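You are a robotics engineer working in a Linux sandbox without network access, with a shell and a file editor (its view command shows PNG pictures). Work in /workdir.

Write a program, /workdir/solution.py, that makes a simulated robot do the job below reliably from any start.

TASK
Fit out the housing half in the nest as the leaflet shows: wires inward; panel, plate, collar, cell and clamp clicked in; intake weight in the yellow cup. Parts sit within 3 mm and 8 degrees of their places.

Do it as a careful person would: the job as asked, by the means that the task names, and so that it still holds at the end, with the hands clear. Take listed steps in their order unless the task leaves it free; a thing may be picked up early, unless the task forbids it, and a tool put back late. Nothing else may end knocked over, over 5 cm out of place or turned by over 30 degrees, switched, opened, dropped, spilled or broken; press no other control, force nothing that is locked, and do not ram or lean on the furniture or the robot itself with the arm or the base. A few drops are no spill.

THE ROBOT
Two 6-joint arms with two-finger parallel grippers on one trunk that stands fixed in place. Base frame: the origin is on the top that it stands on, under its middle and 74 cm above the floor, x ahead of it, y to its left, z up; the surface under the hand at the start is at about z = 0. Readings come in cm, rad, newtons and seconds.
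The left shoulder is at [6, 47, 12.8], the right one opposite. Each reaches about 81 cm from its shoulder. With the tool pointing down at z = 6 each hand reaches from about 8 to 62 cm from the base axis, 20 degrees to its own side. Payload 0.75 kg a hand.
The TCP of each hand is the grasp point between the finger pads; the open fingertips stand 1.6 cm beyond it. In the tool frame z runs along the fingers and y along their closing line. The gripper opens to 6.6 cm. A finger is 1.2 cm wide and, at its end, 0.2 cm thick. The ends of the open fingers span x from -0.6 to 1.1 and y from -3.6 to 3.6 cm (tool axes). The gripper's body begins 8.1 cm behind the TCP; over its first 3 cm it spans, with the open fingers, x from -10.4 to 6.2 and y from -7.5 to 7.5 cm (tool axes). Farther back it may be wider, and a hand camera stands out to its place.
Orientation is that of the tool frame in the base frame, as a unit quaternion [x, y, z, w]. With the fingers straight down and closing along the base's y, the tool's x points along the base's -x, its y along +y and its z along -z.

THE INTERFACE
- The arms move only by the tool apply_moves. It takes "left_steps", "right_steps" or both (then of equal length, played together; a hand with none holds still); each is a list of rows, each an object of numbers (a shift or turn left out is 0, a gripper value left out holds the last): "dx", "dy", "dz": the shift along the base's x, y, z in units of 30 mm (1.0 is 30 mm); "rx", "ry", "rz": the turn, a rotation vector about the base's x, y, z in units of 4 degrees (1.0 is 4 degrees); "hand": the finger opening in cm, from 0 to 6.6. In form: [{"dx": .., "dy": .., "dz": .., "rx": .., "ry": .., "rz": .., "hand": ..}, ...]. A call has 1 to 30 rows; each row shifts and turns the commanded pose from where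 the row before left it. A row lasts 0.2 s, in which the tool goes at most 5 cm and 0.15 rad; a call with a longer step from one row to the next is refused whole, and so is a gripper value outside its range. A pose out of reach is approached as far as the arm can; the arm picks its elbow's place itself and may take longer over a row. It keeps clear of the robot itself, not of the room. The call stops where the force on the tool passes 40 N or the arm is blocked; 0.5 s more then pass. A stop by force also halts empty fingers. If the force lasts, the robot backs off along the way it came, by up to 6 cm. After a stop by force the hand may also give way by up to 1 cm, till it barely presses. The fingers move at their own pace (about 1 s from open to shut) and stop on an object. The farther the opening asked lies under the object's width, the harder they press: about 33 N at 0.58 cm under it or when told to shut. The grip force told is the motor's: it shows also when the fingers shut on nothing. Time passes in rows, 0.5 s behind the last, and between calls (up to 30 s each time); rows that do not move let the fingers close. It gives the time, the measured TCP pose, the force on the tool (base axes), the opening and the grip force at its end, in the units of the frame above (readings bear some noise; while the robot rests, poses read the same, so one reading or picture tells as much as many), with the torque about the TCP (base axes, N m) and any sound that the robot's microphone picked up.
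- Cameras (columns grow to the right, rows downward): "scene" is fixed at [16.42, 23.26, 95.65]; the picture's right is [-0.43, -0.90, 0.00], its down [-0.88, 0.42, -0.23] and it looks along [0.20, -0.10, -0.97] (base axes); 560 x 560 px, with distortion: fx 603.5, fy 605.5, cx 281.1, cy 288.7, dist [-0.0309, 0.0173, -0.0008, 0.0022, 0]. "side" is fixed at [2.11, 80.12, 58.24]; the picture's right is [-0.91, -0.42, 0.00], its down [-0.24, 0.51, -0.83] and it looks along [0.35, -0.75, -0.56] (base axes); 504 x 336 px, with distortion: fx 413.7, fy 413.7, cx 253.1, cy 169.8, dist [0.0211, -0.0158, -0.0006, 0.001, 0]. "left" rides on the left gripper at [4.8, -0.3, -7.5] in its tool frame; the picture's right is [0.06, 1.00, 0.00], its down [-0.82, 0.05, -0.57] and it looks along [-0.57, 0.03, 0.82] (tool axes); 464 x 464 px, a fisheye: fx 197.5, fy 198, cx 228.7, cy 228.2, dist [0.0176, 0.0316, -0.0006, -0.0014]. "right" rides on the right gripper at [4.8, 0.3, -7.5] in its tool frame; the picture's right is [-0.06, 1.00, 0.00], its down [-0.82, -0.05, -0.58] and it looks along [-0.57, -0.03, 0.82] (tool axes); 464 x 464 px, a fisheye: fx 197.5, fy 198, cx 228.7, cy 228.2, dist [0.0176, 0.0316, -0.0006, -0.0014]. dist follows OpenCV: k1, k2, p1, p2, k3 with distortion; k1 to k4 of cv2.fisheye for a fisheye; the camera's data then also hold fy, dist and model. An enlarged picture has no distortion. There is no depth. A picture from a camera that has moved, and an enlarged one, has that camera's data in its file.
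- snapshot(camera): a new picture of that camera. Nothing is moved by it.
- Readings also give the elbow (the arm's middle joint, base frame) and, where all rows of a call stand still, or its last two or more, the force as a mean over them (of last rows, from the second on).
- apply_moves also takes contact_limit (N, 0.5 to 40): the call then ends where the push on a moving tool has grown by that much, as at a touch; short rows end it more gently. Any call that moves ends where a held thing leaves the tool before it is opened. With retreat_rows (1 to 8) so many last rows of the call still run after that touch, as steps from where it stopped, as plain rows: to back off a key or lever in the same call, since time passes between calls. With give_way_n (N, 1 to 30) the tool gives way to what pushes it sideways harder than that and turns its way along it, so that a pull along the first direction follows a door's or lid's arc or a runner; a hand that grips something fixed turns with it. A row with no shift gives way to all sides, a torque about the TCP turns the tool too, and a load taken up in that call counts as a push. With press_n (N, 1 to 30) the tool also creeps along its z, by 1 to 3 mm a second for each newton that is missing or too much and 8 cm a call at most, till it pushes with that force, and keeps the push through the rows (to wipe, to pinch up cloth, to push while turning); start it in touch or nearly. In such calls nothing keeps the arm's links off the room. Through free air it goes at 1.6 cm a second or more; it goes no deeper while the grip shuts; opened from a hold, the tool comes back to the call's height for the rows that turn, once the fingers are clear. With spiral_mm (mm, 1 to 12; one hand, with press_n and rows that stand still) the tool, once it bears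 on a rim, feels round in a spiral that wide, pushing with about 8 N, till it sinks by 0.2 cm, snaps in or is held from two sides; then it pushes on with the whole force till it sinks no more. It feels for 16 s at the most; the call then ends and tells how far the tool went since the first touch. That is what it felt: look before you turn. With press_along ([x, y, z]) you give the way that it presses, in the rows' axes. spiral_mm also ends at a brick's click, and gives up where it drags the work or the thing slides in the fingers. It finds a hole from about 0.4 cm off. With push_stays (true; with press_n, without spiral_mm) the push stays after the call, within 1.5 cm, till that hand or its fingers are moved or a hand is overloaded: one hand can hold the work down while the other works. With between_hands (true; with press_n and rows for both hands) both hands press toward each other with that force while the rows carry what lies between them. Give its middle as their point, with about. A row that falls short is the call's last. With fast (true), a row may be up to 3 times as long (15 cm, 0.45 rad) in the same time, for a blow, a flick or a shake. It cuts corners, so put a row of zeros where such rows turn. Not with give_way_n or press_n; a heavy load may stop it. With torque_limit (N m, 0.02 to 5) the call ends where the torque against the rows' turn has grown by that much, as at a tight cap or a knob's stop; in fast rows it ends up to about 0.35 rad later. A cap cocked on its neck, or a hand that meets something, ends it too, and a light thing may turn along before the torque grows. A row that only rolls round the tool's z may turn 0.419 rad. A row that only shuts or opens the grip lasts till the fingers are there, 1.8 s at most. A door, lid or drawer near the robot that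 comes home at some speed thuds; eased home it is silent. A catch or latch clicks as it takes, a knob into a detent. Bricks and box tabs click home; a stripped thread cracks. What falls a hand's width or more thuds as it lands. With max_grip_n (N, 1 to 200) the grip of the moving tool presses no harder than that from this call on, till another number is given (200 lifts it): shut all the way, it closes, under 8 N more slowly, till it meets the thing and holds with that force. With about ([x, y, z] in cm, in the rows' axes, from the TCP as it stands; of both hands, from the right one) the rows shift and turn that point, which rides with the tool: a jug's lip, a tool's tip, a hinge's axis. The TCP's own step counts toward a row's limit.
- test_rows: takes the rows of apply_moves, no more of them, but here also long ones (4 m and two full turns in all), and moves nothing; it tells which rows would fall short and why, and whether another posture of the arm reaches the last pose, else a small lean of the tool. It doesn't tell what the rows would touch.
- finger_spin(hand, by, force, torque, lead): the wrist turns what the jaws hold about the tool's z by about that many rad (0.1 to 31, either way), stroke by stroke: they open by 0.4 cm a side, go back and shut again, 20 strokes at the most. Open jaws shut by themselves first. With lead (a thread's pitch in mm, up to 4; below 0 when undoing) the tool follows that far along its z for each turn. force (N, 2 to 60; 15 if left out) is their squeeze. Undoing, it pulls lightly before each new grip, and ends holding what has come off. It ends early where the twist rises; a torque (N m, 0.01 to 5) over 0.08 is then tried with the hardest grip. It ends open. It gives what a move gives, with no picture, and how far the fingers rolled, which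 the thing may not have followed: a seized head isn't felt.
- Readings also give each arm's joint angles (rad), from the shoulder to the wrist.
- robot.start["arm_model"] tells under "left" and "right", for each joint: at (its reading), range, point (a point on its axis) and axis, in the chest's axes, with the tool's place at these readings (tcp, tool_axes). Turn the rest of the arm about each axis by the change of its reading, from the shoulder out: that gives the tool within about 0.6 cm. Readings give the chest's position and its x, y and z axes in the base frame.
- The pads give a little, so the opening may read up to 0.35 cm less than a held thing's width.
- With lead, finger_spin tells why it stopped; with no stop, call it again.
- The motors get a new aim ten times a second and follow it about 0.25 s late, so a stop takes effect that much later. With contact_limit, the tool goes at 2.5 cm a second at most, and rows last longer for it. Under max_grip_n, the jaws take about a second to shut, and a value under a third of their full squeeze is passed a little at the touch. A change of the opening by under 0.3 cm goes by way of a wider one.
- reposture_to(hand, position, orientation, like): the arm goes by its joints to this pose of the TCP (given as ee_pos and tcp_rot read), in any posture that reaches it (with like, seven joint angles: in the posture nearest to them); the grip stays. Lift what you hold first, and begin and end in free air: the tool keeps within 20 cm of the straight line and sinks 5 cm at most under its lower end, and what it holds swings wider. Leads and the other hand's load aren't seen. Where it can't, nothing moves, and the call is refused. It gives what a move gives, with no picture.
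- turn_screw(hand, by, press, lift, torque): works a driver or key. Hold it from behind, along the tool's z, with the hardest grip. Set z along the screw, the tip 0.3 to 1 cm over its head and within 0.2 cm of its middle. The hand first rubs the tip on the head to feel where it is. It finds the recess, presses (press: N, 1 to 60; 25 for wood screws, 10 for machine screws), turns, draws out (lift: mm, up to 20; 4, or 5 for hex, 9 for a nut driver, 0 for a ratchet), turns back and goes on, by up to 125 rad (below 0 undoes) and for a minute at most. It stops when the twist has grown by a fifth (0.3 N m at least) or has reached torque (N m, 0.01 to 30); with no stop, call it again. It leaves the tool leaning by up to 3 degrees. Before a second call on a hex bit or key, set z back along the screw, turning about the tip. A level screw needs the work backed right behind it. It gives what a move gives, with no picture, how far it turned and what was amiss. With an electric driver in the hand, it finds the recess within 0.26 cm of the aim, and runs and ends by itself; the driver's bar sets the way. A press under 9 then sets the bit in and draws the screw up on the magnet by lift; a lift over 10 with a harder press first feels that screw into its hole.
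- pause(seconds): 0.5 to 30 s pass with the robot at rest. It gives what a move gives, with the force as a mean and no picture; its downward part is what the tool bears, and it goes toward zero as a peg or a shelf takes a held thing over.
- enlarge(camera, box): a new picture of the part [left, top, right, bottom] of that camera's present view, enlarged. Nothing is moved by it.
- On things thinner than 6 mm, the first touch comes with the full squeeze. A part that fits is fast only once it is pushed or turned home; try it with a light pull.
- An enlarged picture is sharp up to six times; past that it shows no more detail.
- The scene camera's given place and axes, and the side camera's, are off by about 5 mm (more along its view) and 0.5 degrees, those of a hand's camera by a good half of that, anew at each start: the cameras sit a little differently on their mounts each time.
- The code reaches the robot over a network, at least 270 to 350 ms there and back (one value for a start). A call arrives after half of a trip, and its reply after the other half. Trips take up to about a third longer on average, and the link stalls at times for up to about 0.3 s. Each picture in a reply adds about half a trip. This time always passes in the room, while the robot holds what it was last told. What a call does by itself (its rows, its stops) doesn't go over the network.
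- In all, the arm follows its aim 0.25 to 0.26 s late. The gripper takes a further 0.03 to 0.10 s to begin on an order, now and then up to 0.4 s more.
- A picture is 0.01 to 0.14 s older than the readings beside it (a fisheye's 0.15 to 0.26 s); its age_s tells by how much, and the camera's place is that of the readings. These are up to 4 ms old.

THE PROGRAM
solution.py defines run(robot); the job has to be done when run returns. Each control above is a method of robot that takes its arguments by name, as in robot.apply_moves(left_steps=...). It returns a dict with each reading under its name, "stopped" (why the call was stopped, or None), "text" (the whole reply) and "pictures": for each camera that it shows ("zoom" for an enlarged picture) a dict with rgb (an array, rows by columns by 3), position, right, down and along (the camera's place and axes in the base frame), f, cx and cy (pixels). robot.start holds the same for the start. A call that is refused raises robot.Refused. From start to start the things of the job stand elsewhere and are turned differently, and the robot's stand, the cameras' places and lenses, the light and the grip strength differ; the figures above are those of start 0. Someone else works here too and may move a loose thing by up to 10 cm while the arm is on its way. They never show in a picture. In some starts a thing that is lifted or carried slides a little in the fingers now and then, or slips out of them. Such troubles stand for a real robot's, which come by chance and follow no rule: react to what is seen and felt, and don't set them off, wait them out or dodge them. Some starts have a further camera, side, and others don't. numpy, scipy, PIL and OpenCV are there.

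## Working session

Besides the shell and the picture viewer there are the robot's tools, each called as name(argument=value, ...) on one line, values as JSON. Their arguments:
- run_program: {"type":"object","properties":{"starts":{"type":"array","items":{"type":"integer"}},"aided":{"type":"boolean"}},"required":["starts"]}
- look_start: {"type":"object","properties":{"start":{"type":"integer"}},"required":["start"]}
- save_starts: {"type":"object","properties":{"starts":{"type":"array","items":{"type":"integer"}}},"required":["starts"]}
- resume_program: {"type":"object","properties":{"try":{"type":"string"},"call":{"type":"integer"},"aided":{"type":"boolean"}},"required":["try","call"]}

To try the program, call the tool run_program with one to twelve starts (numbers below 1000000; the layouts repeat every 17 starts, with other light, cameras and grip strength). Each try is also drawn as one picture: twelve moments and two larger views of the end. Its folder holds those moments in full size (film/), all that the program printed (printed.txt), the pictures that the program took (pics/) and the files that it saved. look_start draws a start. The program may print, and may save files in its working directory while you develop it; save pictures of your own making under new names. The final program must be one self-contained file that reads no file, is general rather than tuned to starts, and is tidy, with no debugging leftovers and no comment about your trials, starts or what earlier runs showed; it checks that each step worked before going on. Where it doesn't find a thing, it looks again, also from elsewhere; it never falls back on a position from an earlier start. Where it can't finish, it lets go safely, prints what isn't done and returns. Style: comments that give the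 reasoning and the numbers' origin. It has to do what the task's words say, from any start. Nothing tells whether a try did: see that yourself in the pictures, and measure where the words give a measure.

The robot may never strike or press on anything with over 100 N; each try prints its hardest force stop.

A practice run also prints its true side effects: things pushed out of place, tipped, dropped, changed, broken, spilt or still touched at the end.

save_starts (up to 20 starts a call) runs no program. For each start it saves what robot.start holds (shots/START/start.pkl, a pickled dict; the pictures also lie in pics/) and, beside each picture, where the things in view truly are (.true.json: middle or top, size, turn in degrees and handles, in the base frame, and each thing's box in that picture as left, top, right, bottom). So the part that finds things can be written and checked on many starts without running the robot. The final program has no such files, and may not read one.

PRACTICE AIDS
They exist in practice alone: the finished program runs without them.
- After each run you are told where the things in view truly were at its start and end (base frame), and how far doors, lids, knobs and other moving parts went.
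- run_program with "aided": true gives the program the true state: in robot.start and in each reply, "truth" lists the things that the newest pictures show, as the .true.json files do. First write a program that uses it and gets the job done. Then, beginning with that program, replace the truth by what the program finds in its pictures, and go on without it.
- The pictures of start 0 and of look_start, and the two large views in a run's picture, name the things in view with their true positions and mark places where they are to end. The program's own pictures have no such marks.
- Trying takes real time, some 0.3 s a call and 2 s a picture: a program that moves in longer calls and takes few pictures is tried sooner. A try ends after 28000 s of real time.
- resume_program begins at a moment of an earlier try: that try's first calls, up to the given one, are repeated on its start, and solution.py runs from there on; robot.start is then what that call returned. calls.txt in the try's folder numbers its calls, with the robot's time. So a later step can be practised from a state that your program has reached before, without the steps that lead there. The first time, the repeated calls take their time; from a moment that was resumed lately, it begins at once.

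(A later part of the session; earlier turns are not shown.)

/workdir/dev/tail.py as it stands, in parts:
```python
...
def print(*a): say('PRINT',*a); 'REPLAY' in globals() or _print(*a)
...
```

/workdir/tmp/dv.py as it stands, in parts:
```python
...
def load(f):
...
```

```bash
cd /workdir && cat src/d_arm.py; cat dev/tail.py
```

```text
# ---------------------------------------------------------------- moving
class Trouble(Exception):
    """A step did not work out."""


class OutOfReach(Trouble):
    """A move ended where the arm could follow no farther."""


class Blocked(Trouble):
    """The hand, or what it holds, has met something."""


OPEN = 6.6  # the gripper's widest opening
JOINTS = [0, 1, 3, 4, 5, 6]  # the readings list seven angles; the third is a dummy
# Half the dead band that friction gives each joint (rad), from slow sweeps to and fro. A wobble of
# this size that dies away leaves every joint in the middle of its band, where it no longer creeps.
PLAY = np.array([4, 16, -18, 6, 9, 4]) * 1e-3
# How stiff each joint is (N m / rad), from the lag of the joints against the force while pressing.
STIFFNESS = np.array([150, 265, 230, 20, 37, 10])


class Arm:
    """One arm. Its readings are some degrees off, so it keeps an estimate of that error (an offset for
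    each joint and one for the tool) that every look improves; all poses here are in the nest's frame."""

    def __init__(self, robot, side):
        self.robot, self.side = robot, side
        self.model = robot.start['arm_model'][side]
        self.chest_axes = np.transpose(robot.start['chest axes'])
        self.shoulder = robot.start['chest position'] + self.chest_axes @ self.model['point'][1]
        self.note(robot.start)
        self.aim = self.read.copy()
        # How far the tool rests from its command, and the variance of that in units of one landing's scatter.
        self.sag, self.sag_doubt = np.zeros(6), 9.
        self.told_mount = inv(self.read) @ View(robot.start['pictures'][side]).told
        self.mount = self.told_mount
        self.base = np.eye(4)
        self.error = np.zeros(12)
        # The fingertips lie some millimetres and 2 to 6 degrees from their reading, mostly by the light wrist's joints.
        self.doubt = np.diag(np.r_[np.radians([1, 1.5, 1.5, 3, 3, 3]), .6, .6, .6, np.radians([1, 1, 1])] ** 2)
        self.held = self.width = None       # the name of the thing in the hand, and its width between the pads
        self.gripped = self.in_hand = None  # its pose in the tool's frame: as taken, and as last seen
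        self.goal = None                    # where it is to be set down, if not in its place
        self.snapped = False                # whether it was heard to snap in
        self.popped = False                 # whether some part was heard to spring out

    def note(self, reply):
        """Take this arm's readings from a reply."""
        own = {key[len(self.side) + 1:]: value for key, value in reply.items() if key.startswith(self.side)}
        self.read = frame(Rotation.from_quat(own['tcp_rot']).as_matrix(), own['ee_pos'])
        self.angles = np.array(own['joint angles'])[JOINTS]
        self.gap = own['finger_gap']

    def forward(self, angles):
        """The tool's pose (up to a fixed shift) and its Jacobian at these joint angles."""
        pose, axes = frame(self.chest_axes), []
        for joint, angle in zip(JOINTS, angles):
            axis, point = unit(self.model['axis'][joint]), np.array(self.model['point'][joint])
            axes.append((pose[:3, :3] @ axis, put(pose, point)))
            pose = pose @ shift(*point) @ twist(np.r_[0, 0, 0, axis * (angle - self.model['at'][joint])]) @ shift(*-point)
        tool = pose @ frame(np.transpose(self.model['tool_axes']), self.model['tcp'])
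        return tool, np.array([np.r_[np.cross(axis, tool[:3, 3] - point), axis] for axis, point in axes]).T

    def effect(self, angles):
        """How the twelve errors move the tool."""
        return np.hstack([self.forward(angles)[1], np.eye(6)])

    @property
    def pose(self):
        return self.base @ stepped(self.read, self.effect(self.angles) @ self.error)

    def is_at(self, pose, within, height=.5):
        """Height counts by this factor, and a turn by what it shifts a point 3 cm from the fingertips."""
        step = step_between(self.pose @ TIP, pose @ TIP)
        return np.linalg.norm(step * [1, 1, height, 3, 3, 3]) < within

    def grips(self):
        """The pads give, so the opening may read up to 0.35 cm under the thing's width."""
        return max(self.width - .45, .15) < self.gap < self.width + .35

    def hiders(self):
        parts = dict(finger_poses(self.pose, self.gap), palm=self.pose)
        return [(MODELS[name], pose) for name, pose in parts.items()]

    def solve(self, pose):
        """The joint angles and the reading with which the tool is truly at this pose, and how far it falls short."""
        angles, offset = self.angles, step_between(self.forward(self.angles)[0], self.read)
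        for _ in range(40):
            reading = stepped(inv(self.base) @ pose, -self.effect(angles) @ self.error)
            tool, jacobian = self.forward(angles)
            short = step_between(stepped(tool, offset), reading)
            step = np.linalg.solve(jacobian, short)
            angles = angles + step / max(1, np.abs(step).max() / .2)
            if np.abs(step).max() < 1e-4:
                break
        return (angles + np.pi) % (2 * np.pi) - np.pi, reading, np.linalg.norm(short)

    def reaches(self, pose):
        """With a tenth of a radian to spare in each joint; twice that in the elbow, which goes soft when straight.
        The wrist, 20 cm behind the tool, gets no farther than 61 cm from the shoulder."""
        if np.linalg.norm(put(inv(self.base) @ pose, [0, 0, -20]) - self.shoulder) > 62:
            return False
        angles, _, short = self.solve(pose)
        low, high = np.array(self.model['range'])[JOINTS].T
        return short < .1 and ((angles > low + [.1, .1, .2, .1, .1, .1]) & (angles < high - .1)).all()

    def aim_for(self, pose):
        """The command that brings the tool truly to this pose, and the arm's Jacobian there."""
        angles, reading, _ = self.solve(pose)
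        return stepped(reading, self.sag), self.forward(angles)[1]

    def learn(self, pose, spread):
        """A Kalman step: the tool was seen at this pose, with this covariance (base axes, prior included)."""
        effect = self.effect(self.angles)
        prior = effect @ self.doubt @ effect.T
        gain = self.doubt @ effect.T @ np.linalg.inv(prior)
        self.doubt = self.doubt - gain @ (prior - spread) @ gain.T
        for _ in range(2):
            self.error = self.error + gain @ step_between(inv(self.base) @ self.pose, inv(self.base) @ pose)

    def rows(self, aims, gap):
        """The rows, in units of 3 cm and 4 degrees, that command these poses one after the other."""
        steps = [step_between(a, b) for a, b in zip([self.aim] + aims, aims)]
        rows = [dict(zip(('dx', 'dy', 'dz', 'rx', 'ry', 'rz'), [*step[:3] / 3, *np.degrees(step[3:]) / 4]))
                for step in steps]
        if gap is not None:
            rows[0]['hand'] = float(np.clip(gap, 0, OPEN))
        return rows

    def legs(self, goals):
        """The wrist cannot roll all the way round, so a wide roll goes by a pose that has it half done. A long way
        also bends there, so as to pass 22 cm from the arm's own shoulder."""
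        start, roll, shoulder = self.pose, self.angles[5], put(self.base, self.shoulder)
        for goal in goals:
            end, half = self.solve(goal)[0][5], frame(goal[:3, :3], (start[:3, 3] + goal[:3, 3]) / 2)
            away = (half[:3, 3] - shoulder) * [1, 1, 0]
            bend = max(22 - np.linalg.norm(away), 0) * (apart(start, goal)[0] > 25)
            if abs(end - roll) > 2 or bend > 3:
                half = shift(*bend * unit(away)) @ half
                yield half @ turn('z', np.degrees(self.solve(half)[0][5] - (roll + end) / 2))
            yield goal
            start, roll = goal, end

    def clears(self, pose, down=0):
        """Whether the arm keeps clear of the robot's own body on its way to this pose, the last `down` cm of it from
        above, and 1.2 cm round it."""
        goals = [shift(*aside) @ pose for aside in ((0, 0, down), (1.2, 0, 0), (0, 1.2, 0), (-1.2, 0, 0), (0, -1.2, 0))]
        rows = self.rows([self.aim_for(goal)[0] for goal in self.legs(goals)], None)
        return "robot's body" not in self.robot.test_rows(**{self.side + '_steps': rows})['text']

    def move(self, *goals, **options):
        move({self: list(self.legs(goals))}, **options)

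    def press(self, goal, newtons, rows=10):
        """Push straight down toward a pose with about this force, and ease off. The soft arm would skid outward
        under it, so the command leads by as much as the joints will give; a wobble keeps them from sticking."""
        aim, jacobian = self.aim_for(goal)
        pushed = stepped(aim, jacobian @ (jacobian[2] * -newtons / 100 / STIFFNESS))
        step, wobble = step_between(self.aim, pushed), .6 * play(jacobian)
        aims = [stepped(self.aim, step * (row + 1) / rows + wobble * (-1) ** (row // 2)) for row in range(rows)]
        drive({self: aims + [pushed, pushed, stepped(aim, step_between(aim, pushed) / 2), aim]})

    def fingers(self, gap):
        drive({self: [self.aim] * 2}, gap)

    def picture(self, box=None):
        """A view of the hand's camera; it also tells where the tool was read at that moment."""
        view = take(self.robot, self.side, box)
        self.read = view.told @ inv(self.told_mount)
        view.pose, view.hiders = self.pose @ self.mount, self.hiders()
        return view


def finger_poses(tool, gap):
    """Where the models of both fingers are at this opening."""
    return dict(finger=tool @ shift(y=gap / 2), thumb=tool @ shift(y=-gap / 2))


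def play(jacobian):
    """The tool's step that takes every joint to the edge of its dead band. The bands grow with the load,
    that is with how far the arm is stretched out (the shoulder's lever, in cm)."""
    return jacobian @ PLAY * np.clip((abs(jacobian[2, 1]) / 52) ** 1.5, .85, 1.35)


def drive(routes, gap=None):
    """Command one arm or both through their poses, one a row and 30 rows a call."""
    lead = next(iter(routes))
    for first in range(0, len(routes[lead]), 30):
        steps = {arm.side + '_steps': arm.rows(aims[first:first + 30], gap) for arm, aims in routes.items()}
        reply = lead.robot.apply_moves(**steps)
        heard = reply.get('heard') or ''
        cut_short, back = reply['stopped'] or 'out of reach' in reply['text'], {}
        for arm, aims in routes.items():
            before = arm.read
            arm.note(reply)
            arm.snapped, arm.popped = arm.snapped or 'snap' in heard, arm.popped or 'pop' in heard
            arm.aim = stepped(arm.read, arm.sag) if cut_short else aims[:first + 30][-1]
            # The error drifts as the arm moves: about 1 mm and 0.2 degrees in 3 cm.
            cm, degrees = apart(before, arm.read)
            arm.sag_doubt += (cm / 5) ** 2 + (degrees / 15) ** 2 + .03
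            arm.doubt[6:, 6:] += spread_of(np.sqrt(.003 + .004 * cm + .001 * degrees),
                                           np.sqrt(.03 + .01 * cm + .004 * degrees))
            back[arm] = [stepped(arm.aim, step_between(arm.read, before) / max(1, cm / 3, degrees / 8))]
        if cut_short:
            if "robot's body" in reply['text'] and len(routes[lead]) > 1:
                # This near to itself the robot would refuse the next move too, so one row takes it back the way it came.
                with suppress(Trouble):
                    drive(back)
            raise Trouble(reply['stopped']) if reply['stopped'] else OutOfReach('a pose is out of reach')


def move(goals, speed=10, wobble=0., gap=None):
    """Bring each arm straight from goal to goal at `speed` cm/s; with `wobble`, shake the friction out at the end."""
    routes = {arm: [arm.aim] for arm in goals}
    for leg in zip(*goals.values()):
        aimed = {arm: arm.aim_for(goal) for arm, goal in zip(goals, leg)}
        steps = {arm: step_between(routes[arm][-1], aim) for arm, (aim, _) in aimed.items()}
        # A row may turn 0.15 rad; at the top speed of 15 cm/s, counting 22 cm for a radian keeps it under that.
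        length = max(max(np.linalg.norm(step[:3]), 22 * np.linalg.norm(step[3:])) for step in steps.values())
        rows = int(length / (.2 * speed)) + 1
        for arm, step in steps.items():
            routes[arm] += [stepped(routes[arm][-1], step * (row + 1) / rows) for row in range(rows)]
    if wobble:
        # Each swing lasts two rows, for the arm follows a quarter of a second late.
        swings = wobble * np.repeat(np.linspace(1, 0, 9) * (-1) ** np.arange(9), 2)
        for arm, (aim, jacobian) in aimed.items():
            routes[arm] += [stepped(aim, play(jacobian) * swing) for swing in swings]
    drive({arm: aims[1:] for arm, aims in routes.items()}, gap)
    if wobble:
        for arm in goals:
            gain = arm.sag_doubt / (arm.sag_doubt + 1)
            arm.sag, arm.sag_doubt = arm.sag + gain * (step_between(arm.read, arm.aim) - arm.sag), gain


def settle(goals, within=.15, height=.5):
    """Let each arm come to rest in free air, `within` cm of its pose; height counts by the given factor.
    A landing scatters by about 0.8 mm, so it may take several. One that stays far off has met something."""
    sags = {arm: arm.sag for arm in goals}
    for landing, wobble in enumerate((1.3, 1.2, 1.1, 1.1, 1.2, 1.1, 1.1, 1.1)):
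        if goals:
            move({arm: [goal] for arm, goal in goals.items()}, speed=4, wobble=wobble)
            goals = {arm: goal for arm, goal in goals.items() if not arm.is_at(goal, within, height)}
        for arm in goals:
            if landing and np.linalg.norm((arm.sag - sags[arm])[:3]) > .7:
                arm.sag = sags[arm]
                raise Blocked(f'the {arm.side} hand has met something')


def take(robot, camera, box=None):
    """A camera's picture; with a box, that part of it, enlarged."""
    if box is None:
        return View(robot.snapshot(camera=camera)['pictures'][camera])
    return View(robot.enlarge(camera=camera, box=box)['pictures']['zoom'])


def box_round(view, point, radius):
    """The square of a view that shows this much (cm) round a point; past six times, enlarging adds nothing."""
    size = np.array(view.rgb.shape[1::-1])
    half = int(np.clip(radius * view.scale(point), size.min() / 12, size.min() / 3))
    middle = np.clip(view.project(point), half, size - half).astype(int)
    return [int(v) for v in (*middle - half, *middle + half)]


# A point on the fingertips' ends, which span x from 0.1 to 1.1 in the tool's frame.
TIP = shift(.3, 0, 1.6)


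def hand(x, y, z, yaw=0, lean=0):
    """The tool's pose with the fingertips at this point, pointing down. With no yaw they close along y and the
    camera is on the -x side; `lean` tips them toward the camera, which then looks more steeply down."""
    return shift(x, y, z) @ turn('z', yaw) @ turn('y', lean) @ DOWN @ inv(TIP)


def room(heights, tool, gap):
    """The least height of the gripper, its fingers this far open, over a relief."""
    # The body's span is that of the robot's description, with the wrist behind it. Each piece is felt along the
    # lines between its corners.
    pieces = [put(tool, box(-10.4, 6.2, -7.5, 7.5, -11.1, -8.1)), put(tool, box(-4, 4, -4, 4, -24, -11.1))]
    pieces += [put(pose, body.corners) for name, pose in finger_poses(tool, gap).items() for body in MODELS[name]]
    part = np.linspace(0, .5, 8)[:, None, None, None]
    points = np.vstack([(part * corners + (1 - part) * corners[:, None]).reshape(-1, 3) for corners in pieces])
    return heights_over(heights, points).min()


def raised(tool, cm):
    """The tool's pose so far up, as nearly straight up as fingers can go that have a thing between them."""
    return shift(*cm * unit(UP - tool[:3, 1] * tool[2, 1])) @ tool


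def slant(tool):
    """Degrees between the fingers and straight down."""
    return np.degrees(np.arccos(np.clip(-tool[2, 2], -1, 1)))
# ---- dev harness: records replies, logs fits
import pickle, copy, time, sys, os
np.set_printoptions(precision=2,suppress=True,linewidth=200)
def show(T): return np.r_[T[:3,3],Rotation.from_matrix(T[:3,:3]).as_euler('xyz',degrees=True)].round(2)
LOG=[]; FITS=[]; N=[0]; BUDGET=[620]
def say(*a):
    LOG.append(f'{N[0]:3d} '+' '.join(str(x) for x in a))
def strip(r):
    r=dict(r); r['pictures']={k:{kk:vv for kk,vv in p.items() if kk!='rgb'} for k,p in (r.get('pictures') or {}).items()}; return r
class Rec:
    def __init__(s,robot): s.r=robot; s.start=robot.start; s.Refused=robot.Refused; s.calls=[('start',{},strip(robot.start))]
    def __getattr__(s,name):
        def call(**kw):
            N[0]+=1
            if N[0]==BUDGET[0]: raise RuntimeError('budget')
            try: r=getattr(s.r,name)(**kw)
            except s.Refused as e: say('REFUSED',e); s.calls.append((name,kw,str(e))); raise
            s.calls.append((name,kw,strip(r)))
            if name not in('snapshot','enlarge'):
                extra=[l for l in r['text'].split('\n') if l.strip() and not l.startswith(('t:','left_','right_','chest','left joints allow','right joints allow'))]
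                if extra or r['stopped']: say('TEXT',r['stopped'],' | '.join(extra)[:300])
            return r
        return call
_fit=fit
def fit(views,poses,freedoms,reaches,moves=None):
    m=_fit(views,poses,freedoms,reaches,moves)
    FITS.append((N[0],','.join(list(f.names)[0] for f in freedoms),[copy.copy(v) for v in views],dict(m.poses)) if 'REPLAY' in globals() else 0)
    back=inv(m.poses['nest']) if len(poses)>1 and 'nest' in poses else np.eye(4); out=[]
    for f,v in zip(freedoms,m.moves):
        n='nest' if 'nest' in f.names else list(f.names)[0]
        out.append(f"{n} {m.shares[n]:.2f}/{m.counts[n]} "+str(np.r_[v[:3],np.degrees(v[3:])].round(2) if n in('nest','finger') else show(back@m.poses[n])))
    say('fit',len(FITS)-1,f'v{len(views)}',' | '.join(out))
    return m
_settle=settle
def settle(goals,*a,**k):
    n=N[0]; _settle(goals,*a,**k); say('settle',N[0]-n,*[step_between(g,s.pose)[:3] for s,g in goals.items()])
_fingers=Arm.fingers
def fingers(s,gap,**k):
    _fingers(s,gap,**k); say('fingers',s.side,round(gap,2),'->',s.gap,'tip',show(s.pose@TIP@DOWN))
Arm.fingers=fingers
_run=run
_print=print
def print(*a): say('PRINT',*a); 'REPLAY' in globals() or _print(*a)
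def run(robot):
    rec=Rec(robot) if 'REPLAY' not in globals() else robot
    try: main(rec)
    except Exception:
        import traceback; say(traceback.format_exc()); _print(traceback.format_exc()[-300:])
    finally:
        if 'REPLAY' not in globals():
            pickle.dump(rec.calls,open('calls.pkl','wb')); open('log.txt','w').write('\n'.join(LOG)+'\n')

def peek(j,*points,r=5):
    for p in points: j.scene(np.array(p,float),r)

_press=Arm.press
def press(s,goal,newtons,*a,**k):
    r=_press(s,goal,newtons,*a,**k); say('press',newtons,s.snapped,'off',step_between(goal,s.pose)[:3]); return r
Arm.press=press
def watch(j,P=None,r=7):
    if P is None:
        j.right.move(hand(-2,-32,22,yaw=85,lean=-20),hand(0,-21,12,yaw=85,lean=-25),speed=15,wobble=1); j.rv=j.right.picture(); j.rv.pose=j.right.pose@j.right.mount; return
    j.right.picture(box_round(j.rv,np.array(P,float),r))

JOBS=[]
_init=Job.__init__
def init(s,r): _init(s,r); JOBS.append(s)
Job.__init__=init

def save_state(j,k):
    if 'REPLAY' in globals(): return
    def clean(d): return {a:b for a,b in d.items() if a not in('robot','left','right','arms','wide','rv','near')}
    wide=copy.copy(j.wide); wide.channels={}; wide.hiders=[]
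    pickle.dump((k,N[0],clean(j.__dict__),[clean(a.__dict__) for a in j.arms],wide.__dict__),open(f'state_{N[0]}.pkl','wb'))
def load_state(robot,path):
    k,n,d,arms,wide=pickle.load(open(path,'rb')); N[0]=n
    j=Job.__new__(Job); j.__dict__.update(d); j.robot=robot; j.arms=[]
    for a in arms:
        arm=Arm.__new__(Arm); arm.__dict__.update(a); arm.robot=robot; j.arms.append(arm)
    j.left,j.right=j.arms=tuple(j.arms); j.wide=View.__new__(View); j.wide.__dict__.update(wide)
    if 'REPLAY' not in globals(): open('first','w').write(str(n))
    return j,k
_attempt=attempt
def attempt(j,step):
    say('STEP',step.__name__); ok=_attempt(j,step)
    if ok and step.__name__ not in('seat_housing','finish','inspect','<lambda>','misplace'): save_state(j,step.__name__)
    return ok
_inspect=Job.inspect
def inspect(j):
    _inspect(j); print('faults',j.undone)
Job.inspect=inspect
def whole(robot,tries=None,upto=None):
    global ORDER
    if upto: ORDER=ORDER[:ORDER.index(upto)+1]; Job.inspect=lambda j:None
    global ATTEMPTS; ATTEMPTS=tries or ATTEMPTS
    try: _run(robot)
    finally:
        j=JOBS[-1]; j.scene(); peek(j,(-2,-9,0),(0,5,0),r=8)
def rest(j,names):
    try:
        for n in names:
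            if not all(attempt(j,s) for s in STEPS[n]): break
        else: j.inspect()
    finally:
        attempt(j,Job.finish); j.scene(); peek(j,(-2,-9,0),(0,5,0),r=8)

# induced slips: DROPS[name] = list of path lengths (cm) into a carry
DROPS={}; CARRY=[0]
_carry=Hands.carry
def carry(j,arms,*a):
    CARRY[0]=all(x.goal is None for x in arms)
    try: _carry(j,arms,*a)
    finally: CARRY[0]=0
Hands.carry=carry
_drive=drive
def drive(routes,gap=None,**o):
    for arm,aims in routes.items():
        if CARRY[0] and DROPS.get(arm.held):
            run=np.cumsum([np.linalg.norm((b-a)[:3,3]) for a,b in zip([arm.aim]+aims,aims)])
            k=np.searchsorted(run,DROPS[arm.held][0])
            if k<len(aims)-18*(len(aims)>20):
                DROPS[arm.held].pop(0); name=arm.held
                _drive({a:r[:k+1] for a,r in routes.items()},gap,**o); at=arm.pose@arm.in_hand
                _drive({arm:[arm.aim]*2},arm.gap+.5); r=arm.robot.pause(seconds=.5)
                t=[t for t in r.get('truth') or [] if name in t['name'].split()[-2:]]
                print('DROP',name,'from',show(at)[:3].round(1),*[f"to {(np.array(x['centre'])-[35.5,10,3]).round(1)} {x['yaw']+90:.0f} t{x['tilt']}" for x in t[:1]])
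                raise Trouble('induced')
            DROPS[arm.held][0]-=run[-1]
    _drive(routes,gap,**o)
_plan=Hands.plan
def plan(j,name,goals,gap):
    say('plan',name,show(j.poses[name])); pickle.dump((name,j.poses,j.inside,goals),open(f'plan_{N[0]}.pkl','wb')) if 'REPLAY' not in globals() else 0
    arm,hold,goal=_plan(j,name,goals,gap); a,b=j.poses[name]@hold.grip,goal@hold.grip
    say('plan',arm.side,hold.width,'tip',(hold.grip@TIP)[:3,3].round(1),'slant',round(slant(a)),round(slant(b)),'goal',show(goal).round(0)); return arm,hold,goal
Hands.plan=plan
def rng_of(robot): return np.random.default_rng(int(abs(robot.start['left_ee_pos'][0])*100+abs(robot.start['pictures']['scene']['position'][0])*1000))
```

```bash
cd /workdir && cat tmp/ed.py; cat LL; echo; cat PL; echo; grep -n "weight" runs/045_start226/log.txt | cut -c1-220 | head -80
```

```text
A,B,C,D,E_,F,G=['/workdir/src/'+x for x in('a_geom.py','b_vision.py','c_models.py','d_arm.py','e_look.py','f_hands.py','g_job.py')]
def sub(f,a,b,n=1):
    s=open(f).read(); assert s.count(a)==n,(f,a,s.count(a)); open(f,'w').write(s.replace(a,b))
def between(f,a,b,new):
    s=open(f).read(); i=s.index(a); j=s.index(b,i) if b else len(s); open(f,'w').write(s[:i]+new+s[j:])
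#!/bin/bash
# LL run from to : compact log
d=$(ls -d /workdir/runs/$1 2>/dev/null || ls -d /workdir/runs/$1* | head -1)
/workdir/L $2 $d | awk -v n=${3:-9999} '$1<=n' | grep -v " v1 housing" | sed 's/ | nest \([0-9.]*\)\/.*/ n\1/; s/housing \([0-9.]*\)\/[0-9]* \[\([-0-9.]* [-0-9.]*\) [-0-9.]* [-0-9.]* [-0-9.]* \([-0-9.]*\)\] |/h\1[\2 \3]/; s/; the commanded pose.*//' | cut -c1-140

#!/bin/bash
# PL run name from to: recovery log with truth
d=$(ls -d /workdir/runs/$1 2>/dev/null || ls -d /workdir/runs/$1* | head -1)
awk -v a=${3:-0} -v b=${4:-9999} '$1>=a && $1<=b' $d/log.txt | grep -E "PRINT|plan |fingers|press|v2 .*$2|REFUSED" | sed 's/  */ /g; s/\[ /[/g; s/ \]/]/g; s/PRINT //; s/ | nest \([0-9.]*\)\/.*/ n\1/; s/housing [0-9.]*\/[0-9]* \[[^]]*\] | //; s/\([0-9]\.[0-9]\)[0-9]\([] ]\)/\1\2/g; s/fit [0-9]* v2 //' | cut -c1-120
python3 /workdir/tmp/tr.py $(basename $d) $2 ${3:-0} ${4:-9999} | fold -w 2000 | cut -c1-${5:-900}

182:160 STEP seat_weight
184:163 fit 130 v2 housing 0.86/87 [ 0.09  0.05  0.    0.03 -0.15  0.14] | weight 0.99/86 [ -5.73 -14.12  -1.27   0.    -0.     0.71] | nest 0.94/299 [ 0.04  0.01  0.01 -0.11  0.15  0.09]
185:163 plan weight [ -5.73 -14.12  -1.27   0.     0.     0.71]
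188:167 fit 132 v2 housing 0.91/90 [ 0.09  0.1  -0.   -0.04 -0.02  0.3 ] | weight 1.00/72 [ -5.74 -14.04  -1.27   0.    -0.     1.14] | nest 0.93/310 [-0.01  0.01  0.01  0.07 -0.02 -0.05]
190:170 fit 134 v2 housing 0.92/83 [ 0.1   0.11  0.    0.   -0.01  0.29] | weight 1.00/76 [ -5.74 -14.04  -1.27   0.    -0.     1.21] | nest 0.93/310 [-0.01  0.04  0.    0.01  0.04 -0.01]
193:173 fit 136 v2 housing 0.95/62 [0.1  0.1  0.   0.01 0.03 0.14] | weight 1.00/80 [ -5.74 -14.05  -1.27   0.    -0.     1.09] | nest 0.92/311 [-0.02  0.02 -0.   -0.    0.   -0.02]
197:181 fit 138 v2 housing 0.77/30 [0.16 0.1  0.   0.   0.01 0.07] | weight 1.00/79 [ -5.93 -14.12   0.02   0.17   0.     0.01] | nest 0.91/296 [-0.02  0.02  0.02 -0.05 -0.08 -0.09]
201:186 fit 140 v2 housing 0.89/70 [ 0.08 -0.07  0.    0.02  0.02  0.04] | weight 1.00/77 [ -5.81 -14.21  -1.27   0.    -0.     1.1 ] | nest 0.91/300 [-0.01  0.04  0.04  0.01 -0.02 -0.09]
202:186 plan weight [ -5.81 -14.21  -1.27   0.     0.     1.1 ]
206:189 fit 142 v2 housing 0.97/60 [ 0.06 -0.06  0.    0.06  0.05 -0.14] | weight 1.00/80 [ -5.82 -14.21  -1.27   0.    -0.     1.03] | nest 0.92/302 [-0.02  0.02  0.01 -0.03 -0.01 -0.04]
210:195 fit 144 v2 housing 0.68/21 [ 0.06 -0.05  0.   -0.   -0.01  0.11] | weight 1.00/84 [ -6.07 -14.15  -0.18   0.59   0.14  -0.14] | nest 0.90/288 [-0.02  0.03  0.   -0.1  -0.04 -0.04]
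214:201 fit 146 v2 housing 0.87/72 [ 0.04 -0.05  0.01  0.03  0.04  0.11] | weight 0.99/75 [ -5.79 -14.21  -1.27   0.    -0.     1.07] | nest 0.92/301 [-0.02  0.03  0.04 -0.04  0.   -0.08]
215:201 plan weight [ -5.79 -14.21  -1.27   0.     0.     1.07]
219:204 fit 148 v2 housing 0.88/51 [ 0.06 -0.06  0.    0.04  0.07  0.19] | weight 1.00/80 [ -5.79 -14.2   -1.27   0.    -0.     1.08] | nest 0.91/307 [-0.02  0.02  0.01  0.01  0.   -0.03]
224:211 fit 151 v2 housing 0.67/22 [ 0.07 -0.04 -0.   -0.    0.01  0.24] | weight 1.00/84 [ -6.02 -14.28   0.28   0.27  -0.15  -0.44] | nest 0.90/290 [-0.02  0.03  0.01 -0.16 -0.02 -0.04]
228:216 fit 153 v2 housing 0.86/70 [ 0.05 -0.06  0.01  0.04  0.04  0.23] | weight 1.00/77 [ -5.8  -14.2   -1.27   0.    -0.     0.99] | nest 0.92/301 [-0.02  0.03  0.03 -0.01 -0.   -0.07]
229:216 plan weight [ -5.8  -14.2   -1.27   0.     0.     0.99]
233:219 fit 155 v2 housing 0.92/58 [ 0.04 -0.04  0.    0.05  0.06  0.21] | weight 1.00/78 [ -5.8  -14.2   -1.27  -0.    -0.     1.06] | nest 0.91/303 [-0.02  0.02  0.01 -0.    0.   -0.03]
238:225 fit 158 v2 housing 0.55/12 [ 0.12 -0.03  0.    0.02  0.04 -0.07] | weight 1.00/84 [ -5.98 -14.17  -0.22   0.32   0.14  -0.18] | nest 0.90/293 [-0.02  0.03  0.01 -0.14 -0.06 -0.02]
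241:228 PRINT seat_weight: the weight does not lie in its place
243:233 fit 160 v2 housing 0.85/83 [ 0.04 -0.07  0.    0.   -0.16  0.24] | weight 1.00/88 [ -5.8  -14.22  -1.27   0.     0.     0.41] | nest 0.93/300 [ 0.06  0.02  0.03 -0.1   0.19  0.03]
244:233 plan weight [ -5.8  -14.22  -1.27   0.     0.     0.41]
247:237 fit 162 v2 housing 0.88/78 [ 0.07 -0.02  0.01  0.04  0.07  0.3 ] | weight 1.00/75 [ -5.81 -14.17  -1.27   0.    -0.     0.87] | nest 0.90/299 [-0.01  0.04  0.01 -0.07  0.01 -0.06]
250:240 fit 164 v2 housing 0.92/60 [ 0.06 -0.01  0.    0.05  0.06  0.23] | weight 1.00/80 [ -5.81 -14.16  -1.27   0.    -0.     0.78] | nest 0.91/300 [-0.02  0.03  0.01 -0.03 -0.01 -0.03]
254:246 fit 166 v2 housing 0.67/20 [ 0.09 -0.    0.    0.01  0.02  0.16] | weight 1.00/84 [ -6.07 -14.14  -0.27   0.38   0.23  -0.61] | nest 0.90/292 [-0.01  0.03  0.01 -0.12 -0.04 -0.03]
258:254 fit 168 v2 housing 0.87/74 [ 0.06 -0.02  0.01  0.03  0.04  0.23] | weight 1.00/77 [ -5.82 -14.15  -1.27  -0.    -0.     0.76] | nest 0.91/300 [-0.02  0.03  0.02 -0.02 -0.03 -0.08]
305:310 fit 197 v3 housing 0.95/1367 [-0.12  0.09 -0.   -0.02 -0.23 -0.41] | weight 1.00/45 [ -5.85 -14.02  -1.27  -0.     0.     1.84] | nest 0.83/847 [-0.03 -0.07 -0.01  0.   -0.09 -0.  ]
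```

```bash
cd /workdir && cat src/a_geom.py src/c_models.py
```

```text
"""Fit out the housing half in the nest, in the leaflet's order.

The scene camera finds the nest and the loose things. Before each grip and each fit, a hand's camera lays models of
the things over its picture. That measures the part and the housing, and it corrects the arm's own readings, which
are some degrees off. Each step is checked, by the fingers' opening, the click or a look. After a mishap, the part
is searched for, put back so that it can be taken afresh, and fitted anew.

Lengths are in cm and angles in degrees, unless a name or a comment says otherwise. A pose is a 4 x 4 matrix, and a
twist is a shift and a rotation vector (rad).
"""
from collections import Counter, namedtuple
from contextlib import suppress
from itertools import chain

import cv2
import numpy as np
from scipy.linalg import block_diag
from scipy.ndimage import gaussian_filter1d
from scipy.spatial import ConvexHull
from scipy.spatial.transform import Rotation


# ---------------------------------------------------------------- poses
def unit(v):
    v = np.asarray(v, float)
    return v / (np.linalg.norm(v, axis=-1, keepdims=True) + 1e-12)


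def frame(rotation=np.eye(3), place=(0, 0, 0)):
    pose = np.eye(4)
    pose[:3, :3], pose[:3, 3] = rotation, place
    return pose


def shift(x=0, y=0, z=0):
    return frame(place=(x, y, z))


def turn(axis, degrees):
    return frame(Rotation.from_euler(axis, degrees, degrees=True).as_matrix())


def inv(pose):
    return frame(pose[:3, :3].T, -pose[:3, :3].T @ pose[:3, 3])


def put(pose, points):
    """Points of a pose's own frame, in the outer frame."""
    return np.asarray(points, float) @ pose[:3, :3].T + pose[:3, 3]


def twist(v):
    return frame(Rotation.from_rotvec(v[3:]).as_matrix(), v[:3])


def untwist(pose):
    return np.r_[pose[:3, 3], Rotation.from_matrix(pose[:3, :3]).as_rotvec()]


def step_between(a, b):
    """Shift and turn (about a's own origin, in the outer axes) that bring pose a to pose b."""
    return np.r_[b[:3, 3] - a[:3, 3], Rotation.from_matrix(b[:3, :3] @ a[:3, :3].T).as_rotvec()]


def stepped(pose, step):
    return frame(Rotation.from_rotvec(step[3:]).as_matrix() @ pose[:3, :3], pose[:3, 3] + step[:3])


def apart(a, b):
    """Distance (cm) and angle (degrees) between two poses."""
    step = step_between(a, b)
    return np.linalg.norm(step[:3]), np.degrees(np.linalg.norm(step[3:]))


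def heading(pose):
    """Which way its x points, as seen from above."""
    return np.degrees(np.arctan2(pose[1, 0], pose[0, 0]))


UP, DOWN = np.array([0, 0, 1]), turn('y', 180)


# ---------------------------------------------------------------- the things
# All sizes are in cm, measured in close-up pictures. The nest's frame has its origin on the axis of
# the seated housing's barrel, at the height of its rim; y runs along the barrel toward the panel's
# slot and x away from the handle. Each part's own frame is turned like the nest's once it is seated.
TABLE, BOARD = -3, -2


def box(x0, x1, y0, y1, z0, z1):
    return np.array([[x, y, z] for x in (x0, x1) for y in (y0, y1) for z in (z0, z1)], float)


def rectangle(x0, x1, y0, y1):
    return [(x0, y0), (x1, y0), (x1, y1), (x0, y1)]


def rings(axis, *levels, middle=(0, 0, 0), count=24):
    """Circles round an axis, one for each (place on the axis, radius)."""
    angle = np.arange(count) * 2 * np.pi / count
    circles = [np.column_stack([np.full(count, at), r * np.cos(angle), r * np.sin(angle)]) for at, r in levels]
    return np.roll(np.vstack(circles), axis, 1) + middle


def oval(y, wide, high, angles=np.arange(48) * 7.5):
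    """The barrel's cross-section, a superellipse of power 2.5."""
    c, s = np.cos(np.radians(angles)), np.sin(np.radians(angles))
    r = (np.abs(c) ** 2.5 + np.abs(s) ** 2.5) ** -.4
    return np.column_stack([wide * r * c, np.full(len(r), y), high * r * s])


def rounded(corners, radii):
    """A polygon with its corners rounded."""
    corners, path = np.array(corners, float), []
    for i, (corner, radius) in enumerate(zip(corners, radii)):
        a, b = unit(corners[i - 1] - corner), unit(corners[(i + 1) % len(corners)] - corner)
        half = np.arccos(a @ b) / 2
        centre = corner + unit(a + b) * radius / np.sin(half)
        first, last = (corner + way * radius / np.tan(half) - centre for way in (a, b))
        path += [centre + radius * unit((1 - t) * first + t * last) for t in np.linspace(0, 1, 8 if radius else 1)]
    return path


def wall(path, top=0., thick=.19):
    """Both edges of a thin wall's top."""
    line = np.column_stack([path, np.full(len(path), top)])
    legs = unit(np.diff(line, axis=0))
    aside = np.cross(unit(np.vstack([legs[:1], legs[1:] + legs[:-1], legs[-1:]])), [0, 0, thick / 2])
    return [Line(line + aside, 'white'), Line((line - aside)[::-1], 'white')]


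def cradle_boxes():
    """The cradles on the tray: saddles with a horn at each end for the round parts, slots for the ovals."""
    boxes = [box(9.6, 12.8, y - .15, y + .15, BOARD, -1) for y in (-10.05, -8.95, 8.9, 10)]
    for x0, x1, y, top in ((9.6, 12.8, 3.6, -.3), (9.6, 12.8, -.6, -.3), (5.2, 7.2, 5.5, -.6), (5.2, 7.2, 2, -.6)):
        boxes += [box(*xs, y - .28, y + .28, BOARD, z)
                  for xs, z in (((x0, x1), -1.25), ((x0, x0 + .3), top), ((x1 - .3, x1), top))]
    return boxes + [box(8, 9.2, *ys, BOARD, z)
                    for ys, z in (((-7.4, -4.2), -1.25), ((-7.4, -7.1), -.6), ((-4.5, -4.2), -.6))]


def nest_model():
    # The blue stops are chamfered toward the housing: each has a foot and a narrower top. Two pads bear the handle.
    stops = [((3.2, 4.2, 4, 7), (.3, 0, 0, 0)), ((3.2, 4.2, -8, -5), (.3, 0, 0, 0)),
             ((-1.18, 1.18, 10.1, 11.16), (0, 0, .3, 0)), ((-1.18, 1.18, -11.16, -10.11), (0, 0, 0, -.3)),
             ((-4.18, -3.19, -3.58, -1.24), (0, -.3, 0, 0)), ((-16.08, -15.06, 4, 8), (0, -.3, 0, 0))]
    model = [Body(np.vstack([box(*foot, BOARD, -1.07), box(*np.add(foot, chamfer), -1, -.54)]), 'blue')
             for foot, chamfer in stops]
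    model += [Body(box(*pad, BOARD, -1.48), 'blue') for pad in ((-5.96, -4.61, 6.44, 8.75), (-14.65, -13.71, 2.62, 8.77))]
    # The yellow cup: three walls and a floor, open toward the housing.
    model += [Body(box(*side, BOARD, -1.16), 'yellow', lambda p, _: p[:, 1] < -12.6)
              for side in ((-7.61, -7.24, -15.76, -12.4), (-4.73, -4.36, -15.76, -12.4), (-7.61, -4.36, -15.76, -15.39))]
    model += [Body(box(-7.55, -4.42, -15.7, -12.3, BOARD, -1.7), 'yellow', lambda p, _: p[:, 1] > 0)]
    # The screws of board and tray, the cradles, and the rims.
    model += [Body(rings(2, (BOARD, .36), (-1.72, .36), middle=(x, y, 0), count=12), 'white')
              for x in (-15.2, 3.31, 18.23) for y in (-15.81, 11.2)]
    model += [Body(piece) for piece in cradle_boxes()]
    tray = [Line([[x, y, BOARD] for x in xs], 'black') for xs, y in (((4.5, 19), -16.76), ((19, 4.5), 12.17))]
    return model + tray + [Line([[x, y, BOARD] for x, y in BOARD_RIM + BOARD_RIM[:1]], 'brown')]


def housing_model():
    # The barrel's rim with its four ends, and the handle.
    model = [Line([[3.276, -1.2, 0], [3.276, 7.96, 0]], 'white')]
    for x, y0, y1 in ((3.01, -10, -1.4), (3.01, 8.16, 9.6), (-3.01, -10, -7.3), (-3.01, -4.3, .1)):
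        model += wall([[x, y0], [x, y1]])
    for x in (-2.92, 2.92):
        model += [Line([[x + way, y, 0], [x - way, y, 0]], 'white') for y, way in ((10.28, .17), (-10, -.17))]
    model += wall(HANDLE) + wall(HANDLE_HOLE + HANDLE_HOLE[:1])
    # The pump's box, the collar's seat, and the cell's pocket.
    for side in (-1, 1):
        model += wall([[side * 1.43, -2.17], [side * 1.43, 4.52]], -.29, .12)
        model += wall([[-3.4, -5.72 + side * 1.31], [-1.85, -5.72 + side * 1.31]], 0, .1)
    model += wall([[-12.68, 6.1], [-12.68, 9.1]], -.4, .1) + wall([[-7.1, 5.9], [-7.1, 8.8]], -.4, .1)
    model += wall([[-12.6, 7.14], [-7.2, 7.14]], -.625, .1)
    # The ribs of the plate's and the panel's slots, and the screw holes.
    for y in (-9.929, -9.124, 9.024, 9.9):
        arc = oval(y, 2.8, 1.52, np.arange(202, 340, 7.5))
        model += [Line(arc - [0, .06, 0], 'white'), Line((arc + [0, .06, 0])[::-1], 'white')]
    holes = ((2.396, 8.625), (-2.39, 8.625), (2.242, -.32), (2.288, -8.5), (-2.297, -8.5), (-3.79, 7.177),
             (-3.596, 1.187), (-14.08, 8.273), (-13.782, 2.178))
    model += [Body(rings(2, (-.2, .097), (-.19, .097), middle=(x, y, 0), count=10), 'dark') for x, y in holes]
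    shell = (np.vstack([oval(y, 3.1, 2, np.arange(180, 361, 15)) for y in (-10, 9.9)]),
             box(-15, -3, 5.8, 9.5, -1.6, 0), box(-13, -3, .4, 2.2, -1.2, 0), box(-15, -13.3, 2, 6, -1.4, 0))
    return model + [Body(corners, hollow=True) for corners in shell]


def clamp_model():
    """A U: its back, two legs, and two shoulders that round its inside. While it stands on its feet,
    shadow blurs their edge."""
    sections = [[(-1.8, 1.27), (-1.8, 1.45), (-1.65, 1.6), (1.65, 1.6), (1.8, 1.45), (1.8, 1.27)]]
    leg, shoulder = rectangle(1.55, 1.8, -.9, 1.45), [(1.6, -.1), (.5, 1.35), (1.6, 1.35)]
    sections += [np.multiply(section, [side, 1]) for side in (-1, 1) for section in (leg, shoulder)]
    return [Body([(x, y, z) for x, z in section for y in (-.8, .8)], 'black',
                 lambda p, eye: (p[:, 2] > -.85) | (eye[2] < 0)) for section in sections]


def finger_model(side):
    """A finger of the shut gripper in the tool's frame: its wedge, and the linkage behind it, which only hides."""
    wedge = ((1.6, (.1, 1.1), (.01, .16)), (-3, (-.61, 2.04), (.01, 2.09)))
    linkage = ((-3, (-1, 2.1), (.1, 2.2)), (-3.5, (-1, 2.1), (0, 3.1)), (-8, (-1, 2.2), (0, 3)))
    return [Body([[x, side * y, z] for z, xs, ys in levels for x in xs for y in ys], tint, lambda p, _: p[:, 2] > -.8)
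            for levels, tint in ((wedge, 'grey'), (linkage, None))]


BOARD_RIM = [(4.24, -16.76), (4.24, 12.17), (-16.12, 12.17), (-16.12, -16.76)]
HANDLE = rounded([[-3.2, 8.82], [-14.894, 9.583], [-14.894, 1.06], [-3.2, .322]], [0, .41, 2.72, 0])
HANDLE_HOLE = rounded([[-4.209, 1.799], [-4.209, 5.658], [-13.562, 6.064], [-13.562, 2.203]], [1.23, 1.45, 1.14, 2.08])
# The pump's intake, with the start of the blue tube. Being off the axis, it shows how the pump is rolled.
INTAKE = [Body(np.vstack([rings(1, (y, .3), middle=(x, 0, .38), count=12) for x, y in ((.57, -2.95), (.65, -3.6))]),
               'blue', lambda p, _: abs(p[:, 1] + 3.25) < .25),
          Body(rings(1, (-2.7, .24), (-1.9, .24), middle=(.48, 0, .38), count=12),
               'white', lambda p, _: abs(p[:, 1] + 2.3) < .3)]
MODELS = dict(
    nest=nest_model(),
    housing=housing_model(),
    finger=finger_model(1),
    thumb=finger_model(-1),
    palm=[Body(box(-10.4, 2, -7.5, 7.5, -11, -7.4))],
    cell=[Body(rings(0, (-2.52, .62), (-2.42, .715), (2.42, .715), (2.52, .62)), 'purple')],
    # The motor's steel mirrors what is round it, so only the white head and its black seal have sure edges.
    pump=[Body(rings(1, (-1.83, 1), (-1.6, 1.23), (4.1, 1.23)), 'white', lambda p, _: p[:, 1] < 1),
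          Ring(rings(1, (-1.03, 1.25)), 'dark', -1), Ring(rings(1, (-.86, 1.25)), 'dark', 1),
          Body(rings(1, (-5.3, .45), (-3.5, .55), (-1.9, .26), middle=(-.33, 0, .19), count=8)), *INTAKE],
    intake=INTAKE,
    collar=[Body(rings(0, (-.85, 1.226), (.61, 1.226)), 'white'), Body(rings(0, (.61, 1.358), (.86, 1.358)), 'white')],
    clamp=clamp_model(),
    weight=[Body(rings(1, *[(.77 * np.sin(a), .77 * np.cos(a)) for a in np.linspace(-1.25, 1.25, 9)], count=16), 'white'),
            Body(rings(1, (.5, .36), (1.45, .33), count=12), 'white', lambda p, _: p[:, 1] < 1.4)],
    panel=[Body(np.vstack([oval(y, 2.82, 1.71) for y in (-.285, .285)]), 'white')],
    plate=[Body(np.vstack([oval(y, 2.82, 1.71) for y in (-.233, .233)]), 'white')],
    # Only to keep clear of: the board with the tray, the leaflet that leans behind it, the other kit, and the trunk.
    room=[Body(box(*plan, TABLE, top)) for *plan, top in (
        (-16.12, 19.2, -16.76, 12.17, BOARD), (19.5, 22, -50, 35, 4), (22, 45, -50, 35, 25), (-14, 19, -50, -20, 4.5),
        (-45, -29, -17, -3, 99))])
# The side of each oval, along its y, that has the wires.
OVALS = dict(panel=-1, plate=1)
# Which of their own axes the round and oval parts lie round.
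AXES = dict(cell=0, collar=0, panel=1, plate=1)
# The tray is screwed on beside the nest; its cradles hold the wired parts like this.
CRADLES = dict(cell=shift(6.21, 3.79, -.51) @ turn('z', -90), pump=shift(11.2), collar=shift(8.76, -5.8),
               weight=shift(5.19, -14.125, -1.255), panel=shift(11.24, 9.455, -.03), plate=shift(11.2, -9.49))
# The places that the leaflet shows, in the housing's frame (the weight's is in the nest's).
PLACES = dict(housing=shift(), cell=shift(-9.9, 8.2, -.5), pump=shift(), collar=shift(-2.44, -5.76), clamp=shift(0, 1.3),
              weight=shift(-6, -14.1, -1.27), panel=shift(0, 9.46), plate=shift(0, -9.52))
# Outlines from above, to spot things in a wide picture.
SHAPES = dict(nest=('brown', [(BOARD_RIM, 1)]),
              housing=('white', [(rectangle(-3.1, 3.1, -10, 9.9), 1), (HANDLE, 1), (HANDLE_HOLE, 0)]),
              clamp=('black', [(rectangle(-1.8, 1.8, -.8, .8), 1)]))


def attitudes(z, y, x):
    """All turns about z, then y, then x by the listed degrees."""
    return [turn('ZYX', (a, b, c)) for a in z for b in y for c in x]


# How a part may be turned after a fall of a few centimetres, from level at the heading that it had.
# Wires and tubes keep a part from swinging right round; a round part's roll does not show.
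ATTITUDES = dict(housing=attitudes((-4, 0, 4), range(-15, 16, 5), range(-15, 16, 5)),
                 cell=attitudes(range(-80, 91, 10), range(-30, 31, 10), [0]),
                 pump=attitudes(range(-140, 141, 10), [0], range(-30, 31, 10)),
                 collar=attitudes(range(-90, 91, 15), range(-90, 91, 15), [0]),
                 clamp=attitudes(range(-90, 90, 15), range(-44, 45, 22), np.arange(-180, 180, 22.5)),
                 weight=attitudes(range(-60, 61, 10), [0], range(-30, 31, 15)),
                 panel=attitudes(range(-72, 73, 12), (-20, 0, 20), range(-120, 121, 15)))
ATTITUDES['plate'] = ATTITUDES['panel']
# The clamp on level ground: on its feet, on either side and on its back.
CLAMP_RESTS = [shift(z=height) @ turn('x', tilt) for height, tilt in ((.9, 0), (.8, 90), (.8, -90), (1.6, 180))]


def relief(things):
    """How high these things stand over each 2 mm square of the table, out to 50 cm from the nest's origin."""
    heights, pieces = np.full((500, 500), TABLE, np.float32), []
    for name, pose in dict(things, room=np.eye(4)).items():
        for piece in MODELS[name]:
            corners = put(pose, piece.corners)
            # The housing's floor is at least 1.2 cm under its rim.
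            pieces.append((corners[:, 2].max() - 1.2 * (isinstance(piece, Body) and piece.hollow), corners, piece))
    for top, corners, piece in sorted(pieces, key=lambda entry: entry[0]):
        outline = np.int32(16 * (corners[:, :2] / .2 + 250))
        if isinstance(piece, Body):
            cv2.fillConvexPoly(heights, cv2.convexHull(outline), top, shift=4)
        else:
            cv2.polylines(heights, [outline], False, top, shift=4)
    return heights


def heights_over(heights, points):
    """How high each of these points is over a relief."""
    columns, rows = np.clip(np.round(points[:, :2] / .2).astype(int) + 250, 0, 499).T
    return points[:, 2] - heights[rows, columns]


def corners_of(name, pose):
    """All corners of a thing's model, with the thing at this pose."""
    return put(pose, np.vstack([piece.corners for piece in MODELS[name]]))
```

```bash
cd /workdir && cat tmp/tr.py; ls runs | tail -5; ls runs/045_start226 | head -30; cat > tmp/ends.py <<'E'
import sys,glob,pickle,numpy as np
GOAL=dict(housing=(29.5,10,2),pump=(35.5,9.7,3),weight=(29.5,-3.64,1.7),panel=(35.5,19.4,3),plate=(35.5,.5,3),cell=(25.6,18.2,2.5),collar=(33.06,4.2,3),clamp=(35.5,11.3,3.4))
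for pat in sys.argv[1:]:
  for d in sorted(glob.glob(f'/workdir/runs/{pat}*')):
    try: calls=pickle.load(open(d+'/calls.pkl','rb'))
    except Exception as e: continue
    tr=[c[2]['truth'] for c in calls if isinstance(c[2],dict) and c[2].get('truth') and c[0]=='snapshot' and c[1]['camera']=='scene']
    if not tr: continue
    out=[]
    for n,g in GOAL.items():
        t=[t for t in tr[-1] if n in t['name'].split()[-2:]]
        t=min(t,key=lambda t:np.linalg.norm(np.array(t['centre'])-g)) if t else None
        out.append(f"{n[:3]} "+(f"{np.linalg.norm(np.array(t['centre'])-g):.2f}" if t else '-'))
    print(d[-12:],len(calls),' '.join(out))
E
python3 tmp/ends.py 044 045
```

```text
"""tr.py run name [from to]: truth of a thing in the nest frame whenever it changes"""
import pickle,sys,glob,numpy as np
d=sorted(glob.glob('/workdir/runs/'+sys.argv[1]+'*'),key=lambda d:d.endswith(sys.argv[1]))[-1]
C=pickle.load(open(d+'/calls.pkl','rb')); a,b=(int(x) for x in sys.argv[3:5]) if len(sys.argv)>3 else (0,9999)
off=int(open(d+'/first').read()) if glob.glob(d+'/first') else 0
K=dict(housing='bare housing half',pump='leaded pump',weight='piped intake weight',panel='leaded switch panel',plate='leaded lamp plate',cell='leaded battery cell',collar='piped bottle collar',clamp='pump clamp')
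for name in sys.argv[2].split(','):
    last=None; out=[]
    for i,(n,kw,r) in enumerate(C):
        if isinstance(r,str) or not a<=i+off<=b: continue
        for t in r.get('truth') or []:
            if t['name']==K[name]:
                s=f"{np.round(np.array(t['centre'])-[35.5,10,3],1).tolist()} {t['yaw']+90:.0f} t{t['tilt']}".replace(',','')
                if s!=last: out.append(f'{i+off}:{s}')
                last=s
    print(name,' '.join(out))
045_start232
045_start233
045_start234
045_start235
046_start235
calls.pkl
calls.txt
film
film.png
log.txt
pics
plan_163.pkl
plan_186.pkl
plan_201.pkl
plan_216.pkl
plan_233.pkl
printed.txt
solution.py
state_104.pkl
state_159.pkl
state_19.pkl
state_254.pkl
state_278.pkl
state_305.pkl
state_57.pkl
state_97.pkl
044_start212 231 hou 0.22 pum 0.20 wei 0.06 pan 0.14 pla 0.22 cel 0.17 col 0.24 cla 0.20
044_start213 469 hou 0.10 pum 0.14 wei 0.11 pan 0.14 pla 0.14 cel 0.14 col 0.12 cla 0.14
044_start214 240 hou 0.10 pum 0.00 wei 0.19 pan 0.14 pla 0.10 cel 0.17 col 0.11 cla 0.10
044_start215 271 hou 0.10 pum 0.00 wei 0.26 pan 0.14 pla 0.10 cel 0.14 col 0.11 cla 0.00
044_start216 216 hou 0.10 pum 0.14 wei 0.04 pan 0.00 pla 0.20 cel 0.14 col 0.19 cla 0.14
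044_start217 199 hou 0.14 pum 0.00 wei 0.12 pan 0.14 pla 0.14 cel 0.17 col 0.11 cla 0.00
044_start218 271 hou 9.62 pum 3.56 wei 14.54 pan 6.07 pla 11.30 cel 11.14 col 7.25 cla 24.46
044_start219 276 hou 0.14 pum 0.10 wei 0.19 pan 0.10 pla 0.14 cel 0.10 col 0.17 cla 0.10
044_start220 279 hou 0.10 pum 0.00 wei 0.16 pan 0.14 pla 0.14 cel 0.14 col 0.11 cla 0.10
044_start221 404 hou 0.14 pum 0.14 wei 0.21 pan 0.10 pla 0.10 cel 0.17 col 0.17 cla 0.14
044_start222 250 hou 0.00 pum 0.14 wei 0.06 pan 0.10 pla 0.00 cel 0.10 col 0.06 cla 0.10
044_start223 186 hou 0.10 pum 0.14 wei 0.04 pan 0.00 pla 0.22 cel 0.20 col 0.19 cla 0.14
045_start224 224 hou 0.14 pum 0.22 wei 0.04 pan 0.10 pla 0.10 cel 0.22 col 0.11 cla 0.14
045_start225 281 hou 0.10 pum 0.10 wei 0.11 pan 0.10 pla 0.20 cel 0.22 col 0.12 cla 0.10
045_start226 314 hou 0.14 pum 0.14 wei 0.11 pan 0.00 pla 0.22 cel 0.22 col 0.19 cla 0.14
045_start227 244 hou 0.14 pum 0.14 wei 0.04 pan 0.00 pla 0.20 cel 0.22 col 0.19 cla 0.14
045_start228 225 hou 0.10 pum 0.00 wei 0.26 pan 0.14 pla 0.10 cel 0.17 col 0.04 cla 0.00
045_start229 225 hou 0.00 pum 0.10 wei 0.19 pan 0.14 pla 0.14 cel 0.14 col 0.06 cla 0.10
045_start230 227 hou 0.20 pum 0.20 wei 0.12 pan 0.22 pla 0.22 cel 0.22 col 0.24 cla 0.20
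045_start231 194 hou 0.10 pum 0.22 wei 0.11 pan 0.10 pla 0.14 cel 0.22 col 0.12 cla 0.14
045_start232 421 hou 0.10 pum 0.20 wei 0.04 pan 0.10 pla 0.10 cel 0.14 col 0.11 cla 0.10
045_start233 258 hou 0.14 pum 0.10 wei 0.19 pan 0.14 pla 0.14 cel 0.10 col 0.17 cla 0.14
045_start234 278 hou 0.10 pum 0.22 wei 0.20 pan 0.14 pla 0.10 cel 0.17 col 0.12 cla 0.14
045_start235 527 hou 0.00 pum 0.30 wei 0.04 pan 9.21 pla 11.30 cel 0.10 col 0.11 cla 0.10
```

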